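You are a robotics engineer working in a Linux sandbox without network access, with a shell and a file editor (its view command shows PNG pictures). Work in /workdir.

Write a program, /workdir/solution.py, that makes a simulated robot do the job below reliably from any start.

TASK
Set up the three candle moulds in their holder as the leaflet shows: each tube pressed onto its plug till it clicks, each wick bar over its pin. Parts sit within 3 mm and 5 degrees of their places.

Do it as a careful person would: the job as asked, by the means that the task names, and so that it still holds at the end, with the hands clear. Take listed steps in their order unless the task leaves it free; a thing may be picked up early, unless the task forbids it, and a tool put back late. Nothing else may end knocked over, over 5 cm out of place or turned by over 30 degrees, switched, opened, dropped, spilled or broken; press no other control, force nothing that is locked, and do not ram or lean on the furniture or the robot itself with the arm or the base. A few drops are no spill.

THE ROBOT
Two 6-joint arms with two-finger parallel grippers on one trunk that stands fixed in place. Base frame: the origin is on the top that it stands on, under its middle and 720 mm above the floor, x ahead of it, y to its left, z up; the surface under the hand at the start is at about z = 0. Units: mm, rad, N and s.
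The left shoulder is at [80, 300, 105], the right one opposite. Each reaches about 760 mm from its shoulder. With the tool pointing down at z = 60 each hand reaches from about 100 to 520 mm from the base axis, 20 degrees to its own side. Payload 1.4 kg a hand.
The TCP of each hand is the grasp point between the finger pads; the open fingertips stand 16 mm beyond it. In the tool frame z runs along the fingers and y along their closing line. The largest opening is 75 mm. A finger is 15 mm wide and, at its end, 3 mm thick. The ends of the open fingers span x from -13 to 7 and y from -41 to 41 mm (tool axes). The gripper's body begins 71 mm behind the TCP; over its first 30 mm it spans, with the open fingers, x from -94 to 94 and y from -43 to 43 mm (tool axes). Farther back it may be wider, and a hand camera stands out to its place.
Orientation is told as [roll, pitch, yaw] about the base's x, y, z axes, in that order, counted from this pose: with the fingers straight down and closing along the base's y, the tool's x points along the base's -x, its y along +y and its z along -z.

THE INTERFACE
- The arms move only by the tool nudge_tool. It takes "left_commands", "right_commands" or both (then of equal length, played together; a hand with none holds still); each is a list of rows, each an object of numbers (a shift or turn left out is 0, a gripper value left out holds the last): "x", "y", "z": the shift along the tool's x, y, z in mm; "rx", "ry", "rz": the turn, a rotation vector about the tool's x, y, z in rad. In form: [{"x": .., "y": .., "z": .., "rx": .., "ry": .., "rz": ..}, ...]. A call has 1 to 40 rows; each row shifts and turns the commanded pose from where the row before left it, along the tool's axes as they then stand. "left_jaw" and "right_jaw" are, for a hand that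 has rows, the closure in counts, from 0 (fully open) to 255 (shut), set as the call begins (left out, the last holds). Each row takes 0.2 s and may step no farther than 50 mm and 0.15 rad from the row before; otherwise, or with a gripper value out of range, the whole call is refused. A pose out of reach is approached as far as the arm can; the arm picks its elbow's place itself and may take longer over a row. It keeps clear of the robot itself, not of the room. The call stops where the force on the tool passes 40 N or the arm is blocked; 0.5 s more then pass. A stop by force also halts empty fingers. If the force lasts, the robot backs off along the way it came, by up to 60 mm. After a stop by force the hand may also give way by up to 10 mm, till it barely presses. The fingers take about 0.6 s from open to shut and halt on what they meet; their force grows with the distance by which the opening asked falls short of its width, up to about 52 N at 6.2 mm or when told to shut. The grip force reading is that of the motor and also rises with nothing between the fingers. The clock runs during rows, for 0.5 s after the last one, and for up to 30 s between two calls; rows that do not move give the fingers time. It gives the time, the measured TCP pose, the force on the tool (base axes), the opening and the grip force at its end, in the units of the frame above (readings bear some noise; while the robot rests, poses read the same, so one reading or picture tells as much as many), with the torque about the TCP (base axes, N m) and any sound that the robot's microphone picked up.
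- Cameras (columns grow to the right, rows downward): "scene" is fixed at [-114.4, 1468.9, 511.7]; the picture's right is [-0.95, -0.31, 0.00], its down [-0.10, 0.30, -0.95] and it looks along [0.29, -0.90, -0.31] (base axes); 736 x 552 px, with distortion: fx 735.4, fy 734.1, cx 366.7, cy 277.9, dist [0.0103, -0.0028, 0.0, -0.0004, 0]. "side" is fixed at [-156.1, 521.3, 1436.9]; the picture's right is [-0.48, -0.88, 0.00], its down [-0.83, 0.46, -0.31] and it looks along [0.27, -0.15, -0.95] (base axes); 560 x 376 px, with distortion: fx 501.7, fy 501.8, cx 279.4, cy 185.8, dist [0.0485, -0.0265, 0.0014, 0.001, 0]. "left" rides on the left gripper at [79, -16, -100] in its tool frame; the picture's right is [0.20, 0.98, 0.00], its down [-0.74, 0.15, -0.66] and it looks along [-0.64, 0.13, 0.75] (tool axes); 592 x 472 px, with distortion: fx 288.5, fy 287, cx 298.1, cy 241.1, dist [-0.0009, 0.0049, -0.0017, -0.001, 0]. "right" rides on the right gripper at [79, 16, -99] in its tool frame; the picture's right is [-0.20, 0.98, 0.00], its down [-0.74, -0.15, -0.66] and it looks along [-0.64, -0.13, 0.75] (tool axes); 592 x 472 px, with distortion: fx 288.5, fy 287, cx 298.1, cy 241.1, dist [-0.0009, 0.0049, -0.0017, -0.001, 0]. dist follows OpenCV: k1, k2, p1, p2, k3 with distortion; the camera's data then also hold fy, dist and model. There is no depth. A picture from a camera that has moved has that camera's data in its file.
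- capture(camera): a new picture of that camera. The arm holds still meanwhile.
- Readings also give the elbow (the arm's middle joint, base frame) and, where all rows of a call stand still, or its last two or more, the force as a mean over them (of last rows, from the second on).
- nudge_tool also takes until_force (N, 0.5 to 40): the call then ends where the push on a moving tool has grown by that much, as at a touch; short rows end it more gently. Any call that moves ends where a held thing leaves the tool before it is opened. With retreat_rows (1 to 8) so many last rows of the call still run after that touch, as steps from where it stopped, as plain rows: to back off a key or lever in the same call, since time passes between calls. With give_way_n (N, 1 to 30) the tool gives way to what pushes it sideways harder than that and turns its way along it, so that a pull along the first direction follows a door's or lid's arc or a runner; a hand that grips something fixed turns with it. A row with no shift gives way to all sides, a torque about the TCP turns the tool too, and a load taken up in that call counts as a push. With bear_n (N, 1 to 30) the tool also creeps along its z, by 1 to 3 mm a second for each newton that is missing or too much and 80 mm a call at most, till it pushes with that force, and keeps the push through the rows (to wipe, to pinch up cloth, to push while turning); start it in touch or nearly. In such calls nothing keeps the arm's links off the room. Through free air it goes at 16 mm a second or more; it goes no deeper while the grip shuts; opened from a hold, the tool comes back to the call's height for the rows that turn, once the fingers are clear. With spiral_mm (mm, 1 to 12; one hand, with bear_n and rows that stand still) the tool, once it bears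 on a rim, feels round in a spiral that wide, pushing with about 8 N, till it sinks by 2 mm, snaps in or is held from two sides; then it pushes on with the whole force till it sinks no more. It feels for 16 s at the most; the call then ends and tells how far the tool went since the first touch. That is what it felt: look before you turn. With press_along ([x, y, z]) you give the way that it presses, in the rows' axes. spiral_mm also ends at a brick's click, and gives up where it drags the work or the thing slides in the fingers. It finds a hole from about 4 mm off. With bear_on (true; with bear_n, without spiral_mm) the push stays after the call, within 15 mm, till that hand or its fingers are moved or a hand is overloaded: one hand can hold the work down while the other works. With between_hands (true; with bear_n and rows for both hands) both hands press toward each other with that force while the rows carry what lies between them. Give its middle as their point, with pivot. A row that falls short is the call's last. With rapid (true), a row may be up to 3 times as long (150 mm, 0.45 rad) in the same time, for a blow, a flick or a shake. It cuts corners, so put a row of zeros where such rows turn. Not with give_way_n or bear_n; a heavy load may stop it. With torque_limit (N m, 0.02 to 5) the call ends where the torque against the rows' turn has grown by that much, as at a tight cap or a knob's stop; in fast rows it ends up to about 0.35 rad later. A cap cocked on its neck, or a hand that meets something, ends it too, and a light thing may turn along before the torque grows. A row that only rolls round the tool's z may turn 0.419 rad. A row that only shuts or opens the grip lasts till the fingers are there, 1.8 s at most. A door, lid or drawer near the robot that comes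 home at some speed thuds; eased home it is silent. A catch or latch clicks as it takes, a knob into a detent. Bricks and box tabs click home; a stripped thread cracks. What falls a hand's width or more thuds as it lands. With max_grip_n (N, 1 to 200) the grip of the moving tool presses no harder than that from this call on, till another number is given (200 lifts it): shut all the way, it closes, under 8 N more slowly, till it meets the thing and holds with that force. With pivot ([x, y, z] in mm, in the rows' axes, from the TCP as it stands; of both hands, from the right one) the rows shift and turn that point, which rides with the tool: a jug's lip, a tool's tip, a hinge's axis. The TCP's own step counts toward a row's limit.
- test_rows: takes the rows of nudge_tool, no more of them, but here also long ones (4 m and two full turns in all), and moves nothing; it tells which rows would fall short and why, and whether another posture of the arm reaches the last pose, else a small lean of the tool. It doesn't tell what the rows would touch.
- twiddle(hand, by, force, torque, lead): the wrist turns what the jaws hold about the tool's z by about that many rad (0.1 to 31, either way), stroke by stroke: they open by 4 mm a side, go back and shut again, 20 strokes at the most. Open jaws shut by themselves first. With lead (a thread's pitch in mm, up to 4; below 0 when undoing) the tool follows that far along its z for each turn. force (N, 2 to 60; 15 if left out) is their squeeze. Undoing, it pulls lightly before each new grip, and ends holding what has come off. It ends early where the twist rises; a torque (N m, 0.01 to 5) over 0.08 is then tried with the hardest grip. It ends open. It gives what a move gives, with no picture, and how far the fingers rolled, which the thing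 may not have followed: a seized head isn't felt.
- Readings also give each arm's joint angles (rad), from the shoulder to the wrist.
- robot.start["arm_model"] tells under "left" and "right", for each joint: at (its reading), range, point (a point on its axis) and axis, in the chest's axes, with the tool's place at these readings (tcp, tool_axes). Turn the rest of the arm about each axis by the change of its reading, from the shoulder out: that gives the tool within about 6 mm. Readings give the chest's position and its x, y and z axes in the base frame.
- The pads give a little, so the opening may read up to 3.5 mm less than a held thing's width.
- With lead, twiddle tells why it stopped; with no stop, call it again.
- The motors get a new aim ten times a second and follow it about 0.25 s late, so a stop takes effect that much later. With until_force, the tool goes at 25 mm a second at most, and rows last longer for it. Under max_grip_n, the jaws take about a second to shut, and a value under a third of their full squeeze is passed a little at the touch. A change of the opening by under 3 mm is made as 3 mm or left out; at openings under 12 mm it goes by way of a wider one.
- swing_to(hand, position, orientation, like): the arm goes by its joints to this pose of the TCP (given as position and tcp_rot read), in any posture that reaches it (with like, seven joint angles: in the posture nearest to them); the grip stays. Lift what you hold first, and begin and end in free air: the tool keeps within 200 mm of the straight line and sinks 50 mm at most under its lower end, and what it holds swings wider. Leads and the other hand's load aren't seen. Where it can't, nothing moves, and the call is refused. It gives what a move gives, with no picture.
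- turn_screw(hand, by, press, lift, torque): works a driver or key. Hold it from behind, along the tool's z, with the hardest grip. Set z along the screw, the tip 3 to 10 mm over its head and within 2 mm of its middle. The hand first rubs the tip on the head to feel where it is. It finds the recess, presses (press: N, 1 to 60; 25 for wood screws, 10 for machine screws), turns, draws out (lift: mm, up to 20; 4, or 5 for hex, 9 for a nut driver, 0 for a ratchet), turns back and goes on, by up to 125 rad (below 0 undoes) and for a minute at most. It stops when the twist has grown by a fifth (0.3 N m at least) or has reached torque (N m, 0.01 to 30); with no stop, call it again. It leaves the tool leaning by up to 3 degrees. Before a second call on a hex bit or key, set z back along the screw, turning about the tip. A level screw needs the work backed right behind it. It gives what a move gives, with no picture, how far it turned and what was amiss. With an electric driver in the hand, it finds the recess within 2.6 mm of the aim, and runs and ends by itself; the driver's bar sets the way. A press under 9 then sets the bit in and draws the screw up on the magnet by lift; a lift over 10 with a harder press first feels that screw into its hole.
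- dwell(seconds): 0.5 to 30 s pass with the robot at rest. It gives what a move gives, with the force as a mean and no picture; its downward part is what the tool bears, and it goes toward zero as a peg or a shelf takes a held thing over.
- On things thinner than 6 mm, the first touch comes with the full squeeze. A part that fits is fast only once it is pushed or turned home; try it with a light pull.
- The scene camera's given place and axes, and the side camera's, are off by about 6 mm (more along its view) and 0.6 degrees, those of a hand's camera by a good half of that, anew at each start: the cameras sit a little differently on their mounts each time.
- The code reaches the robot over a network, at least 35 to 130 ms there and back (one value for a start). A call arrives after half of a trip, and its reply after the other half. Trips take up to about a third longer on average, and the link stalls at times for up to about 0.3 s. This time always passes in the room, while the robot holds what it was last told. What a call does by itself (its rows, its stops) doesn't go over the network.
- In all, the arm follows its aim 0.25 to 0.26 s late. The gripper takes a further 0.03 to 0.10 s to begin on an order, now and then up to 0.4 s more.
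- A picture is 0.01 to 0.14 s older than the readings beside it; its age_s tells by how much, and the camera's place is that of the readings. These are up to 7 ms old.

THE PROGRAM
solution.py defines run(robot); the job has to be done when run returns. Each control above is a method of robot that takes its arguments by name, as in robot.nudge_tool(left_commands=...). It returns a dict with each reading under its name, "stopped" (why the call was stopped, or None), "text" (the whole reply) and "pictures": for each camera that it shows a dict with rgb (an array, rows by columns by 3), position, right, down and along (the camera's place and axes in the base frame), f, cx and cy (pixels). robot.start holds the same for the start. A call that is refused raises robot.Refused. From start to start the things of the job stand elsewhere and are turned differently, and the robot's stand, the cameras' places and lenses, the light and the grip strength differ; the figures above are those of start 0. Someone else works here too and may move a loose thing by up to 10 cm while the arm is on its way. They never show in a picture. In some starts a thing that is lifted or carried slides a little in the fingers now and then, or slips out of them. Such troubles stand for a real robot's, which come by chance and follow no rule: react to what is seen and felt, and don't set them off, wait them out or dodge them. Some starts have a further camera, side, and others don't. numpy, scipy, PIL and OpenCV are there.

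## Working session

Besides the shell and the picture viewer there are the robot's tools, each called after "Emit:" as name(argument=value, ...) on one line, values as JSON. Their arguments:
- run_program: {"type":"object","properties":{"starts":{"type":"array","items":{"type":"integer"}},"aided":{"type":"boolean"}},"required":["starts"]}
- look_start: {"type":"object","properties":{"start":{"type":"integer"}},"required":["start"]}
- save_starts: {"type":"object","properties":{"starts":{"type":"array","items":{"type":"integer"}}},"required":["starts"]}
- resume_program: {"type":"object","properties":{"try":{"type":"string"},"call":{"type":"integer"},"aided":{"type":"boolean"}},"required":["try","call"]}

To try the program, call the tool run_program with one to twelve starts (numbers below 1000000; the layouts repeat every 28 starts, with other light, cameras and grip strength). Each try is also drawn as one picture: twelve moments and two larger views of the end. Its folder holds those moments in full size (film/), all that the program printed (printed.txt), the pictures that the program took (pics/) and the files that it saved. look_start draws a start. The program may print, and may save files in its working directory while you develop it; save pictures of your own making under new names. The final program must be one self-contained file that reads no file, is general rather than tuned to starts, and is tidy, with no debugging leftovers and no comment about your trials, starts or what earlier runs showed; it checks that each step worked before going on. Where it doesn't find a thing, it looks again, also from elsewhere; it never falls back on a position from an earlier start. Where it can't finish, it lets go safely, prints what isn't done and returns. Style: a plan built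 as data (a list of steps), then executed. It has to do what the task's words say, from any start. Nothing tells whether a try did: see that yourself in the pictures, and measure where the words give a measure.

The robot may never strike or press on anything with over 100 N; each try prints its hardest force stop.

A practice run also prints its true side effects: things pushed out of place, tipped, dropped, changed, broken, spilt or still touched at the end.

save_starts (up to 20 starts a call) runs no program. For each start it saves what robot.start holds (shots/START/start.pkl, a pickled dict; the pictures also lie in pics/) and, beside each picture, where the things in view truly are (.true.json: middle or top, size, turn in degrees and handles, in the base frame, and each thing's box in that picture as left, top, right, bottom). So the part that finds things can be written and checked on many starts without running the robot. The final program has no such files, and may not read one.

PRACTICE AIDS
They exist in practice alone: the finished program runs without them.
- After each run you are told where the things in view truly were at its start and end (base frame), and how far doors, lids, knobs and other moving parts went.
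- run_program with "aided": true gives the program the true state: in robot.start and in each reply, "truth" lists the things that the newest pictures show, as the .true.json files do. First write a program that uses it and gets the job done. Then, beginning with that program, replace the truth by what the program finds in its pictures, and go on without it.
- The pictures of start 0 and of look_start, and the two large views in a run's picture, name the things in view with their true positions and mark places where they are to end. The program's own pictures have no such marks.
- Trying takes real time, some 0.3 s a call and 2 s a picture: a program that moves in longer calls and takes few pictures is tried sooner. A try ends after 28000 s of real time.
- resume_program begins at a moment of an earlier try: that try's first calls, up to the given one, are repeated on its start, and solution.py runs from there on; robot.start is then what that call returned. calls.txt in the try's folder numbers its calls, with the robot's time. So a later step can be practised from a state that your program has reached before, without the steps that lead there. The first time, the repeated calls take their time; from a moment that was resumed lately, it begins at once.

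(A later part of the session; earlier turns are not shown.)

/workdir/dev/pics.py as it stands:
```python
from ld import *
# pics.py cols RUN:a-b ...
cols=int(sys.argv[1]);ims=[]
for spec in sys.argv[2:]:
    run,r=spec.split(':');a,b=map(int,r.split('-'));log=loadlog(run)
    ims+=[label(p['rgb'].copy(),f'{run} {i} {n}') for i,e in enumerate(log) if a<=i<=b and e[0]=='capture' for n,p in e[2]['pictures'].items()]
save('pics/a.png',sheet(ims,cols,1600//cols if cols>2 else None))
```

Emit:
run_program(starts=[55,56,57,58,59,60,61,62])

```text
start 55: the program ran to its end; ended at 1516 s after 598 calls; force stops 0; side effects: none; picture: runs/028_start55/film.png
truly, at the start (base frame, mm): slim mould plug middle [259.0, 9.0, 84.0], turned 111.0 degrees; short wick bar middle [385.0, -315.0, 9.0], turned 119.0 degrees; middle mould plug middle [169.0, -142.0, 69.0], turned 81.0 degrees; middle wick bar middle [379.0, -71.0, 9.0], turned 169.0 degrees; stout mould plug middle [198.0, 150.0, 54.0], turned -84.0 degrees; long wick bar middle [106.0, -447.0, 9.0], turned -177.0 degrees; slim mould tube middle [413.0, -425.0, 18.0], turned -166.0 degrees; middle mould tube middle [307.0, -581.0, 23.0], turned 172.0 degrees; stout mould tube middle [242.0, -435.0, 28.0], turned -80.0 degrees; leaflet middle [576.0, 30.0, 133.0], turned -80.0 degrees
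truly, at the end (base frame, mm): slim mould plug middle [280.0, -171.0, 98.0], turned 94.0 degrees; short wick bar middle [280.0, -170.0, 160.0], turned 90.0 degrees; middle mould plug middle [279.0, -256.0, 83.0], turned 36.0 degrees; middle wick bar middle [279.0, -256.0, 130.0], turned 90.0 degrees; stout mould plug middle [280.0, -346.0, 68.0], turned 156.0 degrees; long wick bar middle [279.0, -347.0, 100.0], turned 90.0 degrees; slim mould tube middle [280.0, -171.0, 92.0], turned 61.0 degrees; middle mould tube middle [279.0, -256.0, 77.0], turned 25.0 degrees; stout mould tube middle [280.0, -346.0, 62.0], turned 148.0 degrees
DROP 226 middle tube [ 316. -342.  198.]
DROP 350 long bar [ 141. -476.  130.]
DROP 544 short bar [ 401. -273.   45.]
228 the middle tube has slipped out of the fingers
352 the long bar has slipped out of the fingers
361 the right arm was stopped: out of reach
365 the right arm was stopped: out of reach
404 the fingers have missed the long bar
423 the fingers have missed the long bar
440 the fingers have missed the long bar
546 the short bar has slipped out of the fingers
The three moulds are set up.
cpu 470

start 56: the program ran to its end; ended at 1236 s after 449 calls; force stops 0; side effects: cm tube middle on the floor; picture: runs/028_start56/film.png
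truly, at the start (base frame, mm): slim mould plug middle [138.0, 511.0, 84.0], turned -177.0 degrees; short wick bar middle [174.0, 145.0, 9.0], turned -10.0 degrees; middle mould plug middle [278.0, 545.0, 69.0], turned -50.0 degrees; middle wick bar middle [200.0, 301.0, 9.0], turned -161.0 degrees; stout mould plug middle [304.0, 676.0, 54.0], turned 160.0 degrees; long wick bar middle [438.0, 82.0, 9.0], turned 37.0 degrees; slim mould tube middle [203.0, 59.0, 18.0], turned 148.0 degrees; middle mould tube middle [420.0, 286.0, 23.0], turned -69.0 degrees; stout mould tube middle [402.0, -235.0, 27.0], turned -11.0 degrees; leaflet middle [615.0, 466.0, 133.0], turned -85.0 degrees
truly, at the end (base frame, mm): slim mould plug middle [331.0, 280.0, 98.0], turned 109.0 degrees; short wick bar middle [174.0, 145.0, 9.0], turned -10.0 degrees; middle mould plug middle [331.0, 195.0, 83.0], turned -156.0 degrees; middle wick bar middle [200.0, 301.0, 9.0], turned -161.0 degrees; stout mould plug middle [330.0, 106.0, 68.0], turned -5.0 degrees; long wick bar middle [438.0, 82.0, 9.0], turned 37.0 degrees; slim mould tube middle [203.0, 59.0, 18.0], turned 148.0 degrees; middle mould tube middle [-22.0, 1202.0, -697.0], turned -13.0 degrees; stout mould tube middle [330.0, 106.0, 62.0], turned -90.0 degrees
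DROP 229 middle tube [413. 327. 181.]
231 the middle tube has slipped out of the fingers
264 not found: middle tube
292 not found: middle tube
322 not found: middle tube
353 not found: middle tube
385 not found: middle tube
415 not found: middle tube
449 not found: middle tube
Not done: press the middle tube onto its plug; press the slim tube ont
cpu 241

start 57: the program ran to its end; ended at 1476 s after 563 calls; force stops 0; side effects: none; picture: runs/028_start57/film.png
truly, at the start (base frame, mm): slim mould plug middle [408.0, 297.0, 84.0], turned 94.0 degrees; short wick bar middle [18.0, -122.0, 9.0], turned -105.0 degrees; middle mould plug middle [591.0, 427.0, 69.0], turned -46.0 degrees; middle wick bar middle [255.0, 300.0, 9.0], turned -121.0 degrees; stout mould plug middle [422.0, -31.0, 54.0], turned -170.0 degrees; long wick bar middle [565.0, 199.0, 9.0], turned -5.0 degrees; slim mould tube middle [341.0, -164.0, 18.0], turned 156.0 degrees; middle mould tube middle [173.0, -80.0, 23.0], turned 40.0 degrees; stout mould tube middle [232.0, 149.0, 27.0], turned -152.0 degrees; leaflet middle [742.0, 40.0, 133.0], turned -129.0 degrees
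truly, at the end (base frame, mm): slim mould plug middle [431.0, 177.0, 98.0], turned 48.0 degrees; short wick bar middle [18.0, -122.0, 9.0], turned -105.0 degrees; middle mould plug middle [372.0, 117.0, 83.0], turned -137.0 degrees; middle wick bar middle [255.0, 300.0, 9.0], turned -121.0 degrees; stout mould plug middle [307.0, 54.0, 68.0], turned -141.0 degrees; long wick bar middle [183.0, -57.0, 7.0], turned -6.0 degrees; slim mould tube middle [431.0, 177.0, 92.0], turned -89.0 degrees; middle mould tube middle [372.0, 117.0, 77.0], turned -90.0 degrees; stout mould tube middle [307.0, 54.0, 62.0], turned -46.0 degrees
DROP 74 long bar [535. 147.  38.]
DROP 242 stout tube [360. 218. 140.]
76 the long bar has slipped out of the fingers
118 the fingers have missed the long bar
244 the stout tube has slipped out of the fingers
454 the fingers have missed the long bar
471 the fingers have missed the long bar
488 the fingers have missed the long bar
503 the fingers have missed the long bar
519 the fingers have missed the long bar
535 the fingers have missed the long bar
550 the fingers have missed the long bar
563 the fingers have missed the long bar
Not done: lay the long bar over its pin; lay the middle bar over its p
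cpu 513

start 58: the program ran to its end; ended at 1301 s after 538 calls; force stops 0; side effects: none; picture: runs/028_start58/film.png
truly, at the start (base frame, mm): slim mould plug middle [261.0, 201.0, 84.0], turned 6.0 degrees; short wick bar middle [358.0, -44.0, 9.0], turned -113.0 degrees; middle mould plug middle [493.0, 277.0, 69.0], turned 31.0 degrees; middle wick bar middle [553.0, 525.0, 9.0], turned -178.0 degrees; stout mould plug middle [666.0, 435.0, 54.0], turned -156.0 degrees; long wick bar middle [357.0, 301.0, 9.0], turned 99.0 degrees; slim mould tube middle [102.0, 128.0, 18.0], turned -125.0 degrees; middle mould tube middle [-80.0, -126.0, 23.0], turned 10.0 degrees; stout mould tube middle [105.0, -53.0, 27.0], turned -1.0 degrees
truly, at the end (base frame, mm): slim mould plug middle [362.0, 176.0, 98.0], turned -80.0 degrees; short wick bar middle [362.0, 177.0, 160.0], turned -135.0 degrees; middle mould plug middle [299.0, 117.0, 83.0], turned -78.0 degrees; middle wick bar middle [299.0, 117.0, 130.0], turned -136.0 degrees; stout mould plug middle [236.0, 53.0, 68.0], turned -177.0 degrees; long wick bar middle [236.0, 52.0, 100.0], turned -135.0 degrees; slim mould tube middle [362.0, 176.0, 92.0], turned 120.0 degrees; middle mould tube middle [299.0, 117.0, 77.0], turned 29.0 degrees; stout mould tube middle [236.0, 52.0, 62.0], turned -177.0 degrees
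DROP 177 stout tube [250.  22. 204.]
DROP 337 long bar [351. 301.  70.]
DROP 447 short bar [406. -42. 217.]
179 the stout tube has slipped out of the fingers
339 the long bar has slipped out of the fingers
449 the short bar has slipped out of the fingers
The three moulds are set up.
cpu 296

start 59: the program ran to its end; ended at 1607 s after 605 calls; force stops 0; side effects: none; picture: runs/028_start59/film.png
truly, at the start (base frame, mm): slim mould plug middle [472.0, 138.0, 84.0], turned -25.0 degrees; short wick bar middle [489.0, 64.0, 9.0], turned -98.0 degrees; middle mould plug middle [691.0, -77.0, 69.0], turned -43.0 degrees; middle wick bar middle [368.0, 115.0, 9.0], turned -97.0 degrees; stout mould plug middle [481.0, -141.0, 54.0], turned 153.0 degrees; long wick bar middle [214.0, -141.0, 9.0], turned 132.0 degrees; slim mould tube middle [118.0, -138.0, 18.0], turned 118.0 degrees; middle mould tube middle [344.0, -156.0, 23.0], turned -57.0 degrees; stout mould tube middle [263.0, 180.0, 27.0], turned -104.0 degrees; leaflet middle [584.0, -352.0, 133.0], turned -175.0 degrees
truly, at the end (base frame, mm): slim mould plug middle [479.0, -30.0, 98.0], turned -78.0 degrees; short wick bar middle [479.0, -30.0, 160.0], turned -2.0 degrees; middle mould plug middle [395.0, -31.0, 83.0], turned -26.0 degrees; middle wick bar middle [396.0, -31.0, 130.0], turned 180.0 degrees; stout mould plug middle [305.0, -31.0, 68.0], turned 153.0 degrees; long wick bar middle [304.0, -31.0, 100.0], turned -1.0 degrees; slim mould tube middle [479.0, -30.0, 92.0], turned 11.0 degrees; middle mould tube middle [395.0, -31.0, 77.0], turned 150.0 degrees; stout mould tube middle [305.0, -31.0, 62.0], turned 0.0 degrees; leaflet middle [584.0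, -352.0, 133.0], turned -175.0 degrees
DROP 234 middle tube [210. -88. 133.]
DROP 473 long bar [ 289. -139.   85.]
DROP 518 middle bar [404.  49. 105.]
236 the middle tube has slipped out of the fingers
269 the middle tube is not seen where it should be
301 not found: middle tube
315 the middle tube is not seen where it should be
347 not found: middle tube
475 the long bar has slipped out of the fingers
520 the middle bar has slipped out of the fingers
The three moulds are set up.
cpu 434

start 60: the program ran to its end; ended at 1047 s after 483 calls; force stops 0; side effects: none; picture: runs/028_start60/film.png
truly, at the start (base frame, mm): slim mould plug middle [522.0, 232.0, 84.0], turned -51.0 degrees; short wick bar middle [85.0, 123.0, 9.0], turned -15.0 degrees; middle mould plug middle [692.0, 373.0, 69.0], turned 131.0 degrees; middle wick bar middle [142.0, 199.0, 9.0], turned 67.0 degrees; stout mould plug middle [605.0, 326.0, 54.0], turned 175.0 degrees; long wick bar middle [267.0, 235.0, 9.0], turned -161.0 degrees; slim mould tube middle [399.0, 119.0, 18.0], turned -138.0 degrees; middle mould tube middle [292.0, -6.0, 23.0], turned 150.0 degrees; stout mould tube middle [188.0, -89.0, 27.0], turned -7.0 degrees; leaflet middle [703.0, 111.0, 133.0], turned -126.0 degrees
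truly, at the end (base frame, mm): slim mould plug middle [431.0, 246.0, 98.0], turned 21.0 degrees; short wick bar middle [432.0, 246.0, 160.0], turned 45.0 degrees; middle mould plug middle [372.0, 187.0, 83.0], turned 39.0 degrees; middle wick bar middle [372.0, 187.0, 130.0], turned 45.0 degrees; stout mould plug middle [307.0, 124.0, 68.0], turned -141.0 degrees; long wick bar middle [306.0, 123.0, 100.0], turned -135.0 degrees; slim mould tube middle [431.0, 246.0, 92.0], turned 168.0 degrees; middle mould tube middle [372.0, 187.0, 77.0], turned -90.0 degrees; stout mould tube middle [307.0, 124.0, 62.0], turned -5.0 degrees
DROP 62 middle bar [177. 198.  36.]
DROP 413 short bar [191.  75. 113.]
64 the middle bar has slipped out of the fingers
275 the slim tube has slipped out of the fingers
415 the short bar has slipped out of the fingers
The three moulds are set up.
cpu 185

start 61: the program ran to its end; ended at 1673 s after 663 calls; force stops 0; side effects: none; picture: runs/028_start61/film.png
truly, at the start (base frame, mm): slim mould plug middle [595.0, 169.0, 84.0], turned 71.0 degrees; short wick bar middle [107.0, -109.0, 9.0], turned -155.0 degrees; middle mould plug middle [701.0, 258.0, 69.0], turned -24.0 degrees; middle wick bar middle [445.0, 473.0, 9.0], turned -122.0 degrees; stout mould plug middle [336.0, 253.0, 54.0], turned -159.0 degrees; long wick bar middle [393.0, 23.0, 9.0], turned -13.0 degrees; slim mould tube middle [185.0, 27.0, 18.0], turned 2.0 degrees; middle mould tube middle [222.0, -118.0, 23.0], turned -160.0 degrees; stout mould tube middle [322.0, -62.0, 27.0], turned -43.0 degrees; leaflet middle [672.0, -8.0, 133.0], turned -141.0 degrees
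truly, at the end (base frame, mm): slim mould plug middle [466.0, 212.0, 98.0], turned -9.0 degrees; short wick bar middle [467.0, 213.0, 166.0], turned 74.0 degrees; middle mould plug middle [406.0, 152.0, 83.0], turned -131.0 degrees; middle wick bar middle [405.0, 152.0, 130.0], turned -135.0 degrees; stout mould plug middle [342.0, 89.0, 68.0], turned 127.0 degrees; long wick bar middle [341.0, 89.0, 100.0], turned -135.0 degrees; slim mould tube middle [466.0, 212.0, 92.0], turned 161.0 degrees; middle mould tube middle [406.0, 152.0, 77.0], turned -16.0 degrees; stout mould tube middle [342.0, 89.0, 62.0], turned 84.0 degrees
DROP 193 stout tube [351. 211. 137.]
DROP 427 long bar [338.  -1.  47.]
DROP 506 short bar [ 141. -103.   31.]
195 the stout tube has slipped out of the fingers
211 the right arm was stopped: out of reach
367 the slim tube cannot be put down as it is held
429 the long bar has slipped out of the fingers
508 the short bar has slipped out of the fingers
548 the short bar is not seen where it should be
558 the short bar is not seen where it should be
601 the short bar does not sit as it should
607 the short bar is not seen where it should be
623 the short bar is not seen where it should be
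643 the short bar is not seen where it should be
663 the short bar is not seen where it should be
Not done: lay the short bar over its pin; check the stout mould; check
cpu 437

start 62: the program ran to its end; ended at 1274 s after 543 calls; force stops 0; side effects: none; picture: runs/028_start62/film.png
truly, at the start (base frame, mm): slim mould plug middle [234.0, 207.0, 84.0], turned 12.0 degrees; short wick bar middle [351.0, -494.0, 9.0], turned -108.0 degrees; middle mould plug middle [183.0, 123.0, 69.0], turned -69.0 degrees; middle wick bar middle [178.0, -427.0, 9.0], turned -70.0 degrees; stout mould plug middle [412.0, -123.0, 54.0], turned -124.0 degrees; long wick bar middle [271.0, -21.0, 9.0], turned -73.0 degrees; slim mould tube middle [415.0, -297.0, 18.0], turned 58.0 degrees; middle mould tube middle [189.0, -269.0, 23.0], turned -118.0 degrees; stout mould tube middle [222.0, -654.0, 27.0], turned -106.0 degrees; leaflet middle [593.0, -114.0, 133.0], turned -91.0 degrees
truly, at the end (base frame, mm): slim mould plug middle [279.0, -170.0, 98.0], turned -111.0 degrees; short wick bar middle [279.0, -171.0, 160.0], turned -90.0 degrees; middle mould plug middle [281.0, -255.0, 83.0], turned -131.0 degrees; middle wick bar middle [280.0, -255.0, 130.0], turned -91.0 degrees; stout mould plug middle [280.0, -344.0, 68.0], turned -27.0 degrees; long wick bar middle [280.0, -344.0, 100.0], turned -91.0 degrees; slim mould tube middle [279.0, -170.0, 92.0], turned 44.0 degrees; middle mould tube middle [281.0, -255.0, 77.0], turned 91.0 degrees; stout mould tube middle [280.0, -344.0, 62.0], turned 136.0 degrees
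DROP 272 slim tube [ 460. -136.  107.]
DROP 352 long bar [345.  23.  63.]
DROP 464 short bar [ 385. -418.  131.]
274 the slim tube has slipped out of the fingers
354 the long bar has slipped out of the fingers
466 the short bar has slipped out of the fingers
The three moulds are set up.
cpu 266
```

```bash
cd /workdir; grep -n "" runs/028_start57/dbg.txt | sed -n '8,32p' | cut -c1-180; echo ...; awk '/^4[3-7][0-9] /{p=1} p' runs/028_start57/dbg.txt | cut -c1-180 | head -24; echo; grep -B4 "missed" runs/028_start55/dbg.txt | cut -c1-180
```

```text
8:76 Trouble in the step "keep the long bar within reach": the long bar has slipped out of the fingers
9:   missing ['long bar']
10:    inspect long bar [('long bar', 0.65), ('long bar', 0.54), ('long bar', 0.72), ('long bar', 0.63), ('long bar', 0.66), ('long bar', 0.21), ('long bar', 0.39), ('long bar', 0.
11:83 move long bar left w 10.0 hold [ -5.13 -14.1   12.  ] 0 from [530.4  147.96   7.  ] to [400. 460.   7.] False (59, 21)
12:    see long bar 0.79 5.7 [ 0.47  0.85 -1.88  0.25  0.14  1.17]
13:    see long bar 0.74 5.8 [ 0.6   1.15  1.12  0.12 -0.1  -0.21]
14:    opening 10.6 grip 52.8
15:    held long bar 0.79 4.7 [ 0.56  0.21  0.37  0.05 -1.14  0.2 ]
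16:    held long bar 0.8 5.0 [-0.2   0.08  0.27 -0.04 -0.34  0.09]
17:    inspect long bar [('long bar', 0.6), ('long bar', 0.59), ('long bar', 0.66), ('long bar', 0.48), ('long bar', 0.53), ('long bar', 0.58), ('middle bar', 0.57), ('short bar', 
18:105 move long bar left w 10.0 hold [  8.17 -12.58  12.  ] 0 from [402.59 459.13   7.  ] to [400. 460.  37.] False (38, 22)
19:    see long bar 0.8 9.8 [-1.21 -1.02  0.34 -0.09  0.37  0.35]
20:    see long bar 0.76 9.0 [ 0.63 -1.75 -0.   -0.13  0.28 -0.46]
21:    opening 14.9 grip 53.6
22:118 Trouble in the step "keep the long bar within reach": the fingers have missed the long bar
23:    inspect stout plug [('stout plug', 0.93), ('middle plug', 0.58), ('slim plug', 0.5)] [-2.14  0.48]
24:121 move stout plug right w 3.0 hold [ 0.  0. 52.] 10 from [423.13 -31.46   0.  ] to [310.27  51.76  14.  ] True (12, 12)
25:    see stout plug 0.89 16.5 [-0.54  0.49  0.42 -0.13 -0.01 -0.  ]
26:    see stout plug 0.85 16.1 [ 1.82 -1.19  0.17 -0.13  0.03 -0.  ]
27:    opening 2.3 grip 52.4
28:    held stout plug 0.84 12.7 [ 0.19 -0.06  0.52 -0.04 -0.15  0.01]
29:    held stout plug 0.81 12.1 [ 0.21 -0.01  0.1  -0.01 -0.31 -0.  ]
30:    held stout plug 0.89 13.9 [-0.4   0.08 -0.08  0.03  0.66 -0.  ]
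31:    see holder 0.95 19.3 [-1.55  1.18  0.54 -0.03 -0.1   0.07]
32:    hover [-2.68 -2.65 10.25]
...
441 move long bar right w 10.0 hold [  9.64 -11.49  12.  ] 0 from [176.68 -77.4    7.  ] to [ 300. -240.   37.] False (38, 21)
    see long bar 0.63 4.6 [ 0.13 -0.55  0.56 -0.2   0.16  0.07]
    see long bar 0.61 4.6 [ 0.12  0.61  0.06  0.1   0.   -0.06]
    opening 14.9 grip 53.1
454 Trouble in the step "lay the long bar over its pin": the fingers have missed the long bar
    inspect long bar [('long bar', 0.64), ('long bar', 0.72), ('long bar', 0.58), ('long bar', 0.49), ('long bar', 0.5), ('long bar', 0.59), ('middle bar', 0.56), ('short bar', 0.5
457 move long bar right w 10.0 hold [  9.64 -11.49  12.  ] 0 from [178.46 -76.03   7.  ] to [ 300. -240.   37.] False (38, 21)
    see long bar 0.66 5.4 [ 0.44 -0.4   0.55 -0.16  0.13 -0.05]
    see long bar 0.65 5.6 [ 0.1   0.31  0.71  0.01  0.07 -0.13]
    opening 14.9 grip 53.7
471 Trouble in the step "lay the long bar over its pin": the fingers have missed the long bar
    inspect long bar [('long bar', 0.57), ('long bar', 0.76), ('long bar', 0.61), ('long bar', 0.4), ('long bar', 0.42), ('long bar', 0.61), ('middle bar', 0.49), ('short bar', 0.4
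474 move long bar right w 10.0 hold [  9.64 -11.49  12.  ] 0 from [178.83 -75.34   7.  ] to [ 300. -240.   37.] False (38, 21)
    see long bar 0.66 5.0 [-0.27  1.22  0.51 -0.23  0.24  1.54]
    see long bar 0.62 5.0 [ 1.26 -1.27  0.28  0.12  0.01 -0.37]
    opening 14.9 grip 52.9
488 Trouble in the step "lay the long bar over its pin": the fingers have missed the long bar
    inspect long bar [('long bar', 0.65), ('long bar', 0.83), ('long bar', 0.63), ('long bar', 0.45), ('long bar', 0.4), ('long bar', 0.58), ('middle bar', 0.53), ('short bar', 0.5
491 move long bar right w 10.0 hold [  9.64 -11.49  12.  ] 0 from [180.   -72.67   7.  ] to [ 300. -240.   37.] False (38, 21)
    see long bar 0.56 3.2 [-0.92  0.07  1.03 -0.04  0.02  0.15]
    see long bar 0.61 4.4 [ 1.38 -0.28  0.62 -0.01 -0.05 -0.14]
    opening 14.9 grip 53.5
503 Trouble in the step "lay the long bar over its pin": the fingers have missed the long bar
    inspect long bar [('long bar', 0.66), ('long bar', 0.77), ('long bar', 0.63), ('long bar', 0.45), ('long bar', 0.46), ('long bar', 0.59), ('middle bar', 0.6), ('short bar', 0.5

391 move long bar left w 10.0 hold [  9.64 -11.49  12.  ] 0 from [219.98  19.41   7.  ] to [300. 180.  37.] False (54, 21)
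    see long bar 0.71 6.5 [ 0.1   0.93  1.07 -0.13 -0.11  0.11]
    see long bar 0.65 5.6 [-1.59 -0.91 -0.18 -0.11 -0.06 -0.34]
    opening 14.8 grip 57.0
404 Trouble in the step "lay the long bar over its pin": the fingers have missed the long bar
--
407 move long bar left w 10.0 hold [  9.64 -11.49  12.  ] 0 from [219.13  21.26   7.  ] to [300. 180.  37.] False (54, 21)
    see long bar 0.67 5.0 [-1.55 -1.1   0.7   0.08  0.18 -1.3 ]
    see long bar 0.73 7.5 [-0.44  0.31  0.82  0.08 -0.1   0.98]
    opening 14.8 grip 57.5
423 Trouble in the step "lay the long bar over its pin": the fingers have missed the long bar
--
426 move long bar left w 10.0 hold [  9.64 -11.49  12.  ] 0 from [219.47  21.98   7.  ] to [300. 180.  37.] False (54, 21)
    see long bar 0.66 5.6 [-3.03 -1.39  0.95 -0.09 -0.07 -0.19]
    see long bar 0.72 7.3 [ 1.14  0.74  0.79  0.06 -0.09  0.37]
    opening 14.8 grip 57.1
440 Trouble in the step "lay the long bar over its pin": the fingers have missed the long bar
```

```bash
cd /workdir; awk '/^508 /{p=1} p' runs/028_start61/dbg.txt | cut -c1-190 | head -75; python3 dev/pics.py 4 028_start57:440-470 028_start55:395-405
```

```text
508 Trouble in the step "lay the short bar over its pin": the short bar has slipped out of the fingers
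   missing ['short bar']
    inspect short bar [('short bar', 0.73), ('short bar', 0.62), ('short bar', 0.61), ('short bar', 0.44), ('short bar', 0.43), ('short bar', 0.84)] [ 0.63 -4.45]
518 move short bar left w 14.0 hold [27.64  0.   -1.49] -40 from [134.9  -90.84  17.  ] to [ 320. -120.   27.] False (59, 23)
    see short bar 0.69 5.1 [ 1.71 -0.99  0.53 -0.44  0.    0.07]
    see short bar 0.71 4.9 [-1.19 -1.19  0.19 -0.27  0.05 -0.  ]
    opening 13.2 grip 49.9
    held short bar 1.0 2.1 [-0.09 -0.07 -0.51  0.02 -0.01 -0.05]
    held short bar 0.83 4.9 [ 0.36  0.03 -0.31 -0.13  0.54 -0.11]
    inspect short bar [('short bar', 0.46), ('short bar', 0.58), ('short bar', 0.61), ('short bar', 0.63), ('short bar', 0.65), ('short bar', 0.41)] [-0.42 -3.98]
540 move short bar left w 14.0 hold [-8.19  0.   20.74] 55 from [ 319.36 -123.44   27.  ] to [466.01 213.38 153.  ] True (23, 23)
    see short bar 0.39 -0.5 [ 0.48  0.3   0.47 -0.43  0.11 -0.66]
548 Trouble in the step "lay the short bar over its pin": the short bar is not seen where it should be
    inspect short bar [('short bar', 0.55), ('short bar', 0.63), ('short bar', 0.58), ('short bar', 0.6), ('short bar', 0.64), ('short bar', 0.54)] [-10.68   1.03]
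552 move short bar right w 14.0 hold [-9.06  0.   19.23] 65 from [ 307.02 -118.2    27.  ] to [466.01 213.38 153.  ] True (26, 26)
    see short bar 0.26 -2.7 [ 4.03 -0.27  0.28 -0.15 -0.48 -5.06]
558 Trouble in the step "lay the short bar over its pin": the short bar is not seen where it should be
    inspect short bar [('short bar', 0.52), ('short bar', 0.51), ('short bar', 0.48), ('short bar', 0.62), ('short bar', 0.6), ('short bar', 0.49)] [-11.03 -21.05]
561 move short bar left w 14.0 hold [-8.19  0.   20.74] 55 from [ 304.84 -138.57   27.  ] to [466.01 213.38 153.  ] True (23, 23)
    see short bar 0.65 2.5 [ 4.22  3.42 -1.44 -0.11  0.07  0.97]
    see short bar 0.62 2.9 [ 0.34 -0.12  0.65 -0.08  0.03 -0.28]
    opening 12.8 grip 50.0
    held short bar 0.77 2.9 [-0.09 -0.08  0.17 -0.56 -0.74  0.29]
    held short bar 0.79 4.0 [-0.52  0.07 -1.22 -0.1  -3.42 -0.  ]
    held short bar 0.78 2.8 [ 0.58 -0.11  0.79 -0.23  2.92  0.01]
    see slim tube 0.88 10.8 [ 4.01  2.51  0.13 -0.91  1.59 -0.  ]
    hover [-0.44 -0.27 28.98]
579    tap [0 0] [ 0.1   0.4  18.49] entry 24.0 [ 2.7 -2.6  2. ]
    down [ 2.74 -1.26  8.86] [ 2.8 -3.2  3.7]
    down [ 4.5  -0.86  8.81] [ 3.3 -3.4  3.9]
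    down [ 1.81 -0.12  8.52] [ 3.4 -2.7  4.3]
    down [ 4.52 -1.89  9.2 ] [ 1.1 -0.5  5.2]
    down [ 4.33 -0.56  9.11] [ 2.2 -1.5  2.7]
    down [ 1.99 -1.55  8.48] [ 4.  -3.3  4.6]
    see slim tube 0.74 7.6 [ 1.23 -0.61  0.08 -0.25  0.01 -0.  ]
    see short bar 0.74 3.3 [ 0.41  2.64  6.49 -0.34  0.67  3.27]
  check short bar [2.15 1.54 6.5  0.23 0.7  3.27]
    see slim tube 0.89 10.6 [ 0.78  1.94 -0.17 -0.06 -0.1  -0.  ]
    see short bar 0.52 1.9 [ 1.13  1.19  6.03  0.12 -0.49 -0.42]
    see slim tube 0.89 13.8 [ 0.53  0.66  0.11 -0.32  0.07  0.  ]
    see short bar 0.54 2.4 [ 0.84  1.34  5.82  0.94  0.24 -0.15]
  check short bar [ 1.52  0.32  5.83  0.83 -0.5  -0.15]
    see slim tube 0.84 14.3 [ 0.03 -0.8   0.19 -0.26  0.1   0.  ]
    see short bar 0.49 1.0 [ 1.27  1.72  5.84  0.64 -0.16 -0.57]
601 Trouble in the step "lay the short bar over its pin": the short bar does not sit as it should
601 move short bar left w 54.0 hold [-0.   -5.   20.66] 30 from [466.63 215.34 156.17] to [466.01 213.38 153.  ] True (20, 20)
    see short bar 0.55 1.8 [ 1.76 -2.72 -1.18 -2.04 -6.42 -5.13]
607 Trouble in the step "lay the short bar over its pin": the short bar is not seen where it should be
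    on base short bar 0.46 0.9 [ 1.03  2.67  3.39  1.23  1.85 -2.34]
   missing ['short bar']
    on base short bar 0.63 3.0 [ 2.52 -1.92  4.2   1.17 -1.09 -0.2 ]
   missing ['short bar']
    on base short bar 0.63 3.3 [ 2.99 -4.56  5.63  2.14 -0.71  0.29]
   missing ['short bar']
    on base short bar 0 -inf [ 0. -0.  0.  0.  0. -0.]
   missing ['short bar']
    on base short bar 0 -inf [ 0. -0.  0.  0.  0. -0.]
   missing ['short bar']
    on base short bar 0.9 5.0 [-1.06 -1.13  1.11  0.13  5.66 -0.58]
617 move short bar left w 54.0 hold [-0.   -5.74 20.19] 35 from [466.07 211.83 151.11] to [466.01 213.38 153.  ] True (21, 21)
    see short bar 0.45 0.3 [-0.85 -1.1  -0.49  3.12 -1.48  4.22]
623 Trouble in the step "lay the short bar over its pin": the short bar is not seen where it should be
    on base short bar 0.56 3.0 [-3.09  5.91  4.75  1.25  0.97 -2.58]
   missing ['short bar']
    on base short bar 0.83 3.4 [ 4.53 -6.09  4.24  0.03 -0.36  0.89]
   missing ['short bar']
    on base short bar 0.67 3.2 [ 9.3   1.21  1.84  0.65  2.2  -0.6 ]
   missing ['short bar']
    on base short bar 0 -inf [ 0. -0.  0.  0.  0. -0.]
    inspect short bar [('short bar', 0.37), ('short bar', 0.32), ('short bar', 0.2), ('short bar', 0.13), ('short bar', 0.2), ('short bar', 0.4), ('short bar', 0.6), ('short bar', 0.52), ('s
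634 move short bar right w 14.0 hold [ 7.39  0.   20.61] 45 from [295.23  51.91  49.68] to [ 220. -140.    0.] False (46, 26)
    see short bar 0.67 3.4 [ 4.13 -2.12 -1.44 -5.12 -0.52 -0.6 ]
    see short bar 0.96 0.5 [ -1.     0.51 -18.23   5.57  10.06  -1.03]
643 Trouble in the step "lay the short bar over its pin": the short bar is not seen where it should be
   missing ['short bar']
```

View /workdir/pics/a.png

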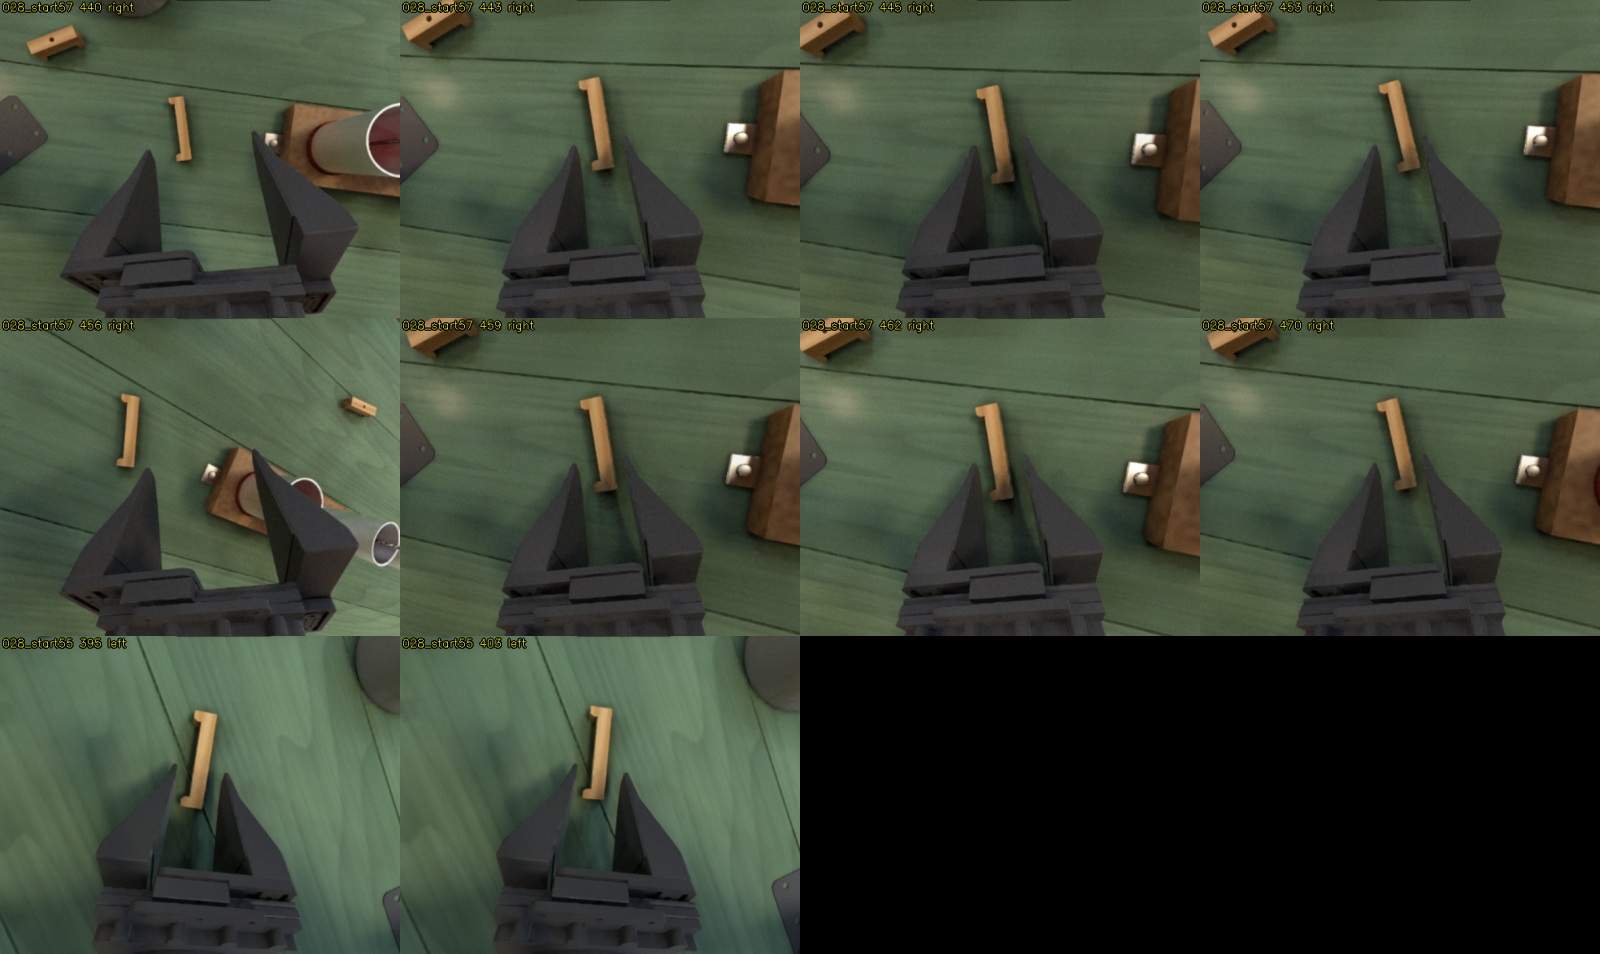

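```bash
cd /workdir; ls; wc -l src/*.py; cat dev/mk.sh; ls bak; ls runs | tail -20
```

```text
bak
cases
dev
finds
pics
runs
shots
solution.py
src
start0
   159 src/a_geometry.py
   121 src/b_robot.py
   265 src/c_things.py
   315 src/d_vision.py
   190 src/e_arm.py
   206 src/f_scene.py
   112 src/g_survey.py
   252 src/h_survey.py
   161 src/i_planner.py
   325 src/j_handling.py
    46 src/k_job.py
  2152 total
#!/bin/sh
cd /workdir; cat src/*.py dev/rec.py dev/$1.py > solution.py; python3 -c "import ast;ast.parse(open('solution.py').read())"
src_a
src_b
src_c
src_d
src_e
src_f
026_start43
026_start44
026_start45
026_start46
027_start47
027_start48
027_start49
027_start50
027_start51
027_start52
027_start53
027_start54
028_start55
028_start56
028_start57
028_start58
028_start59
028_start60
028_start61
028_start62
```

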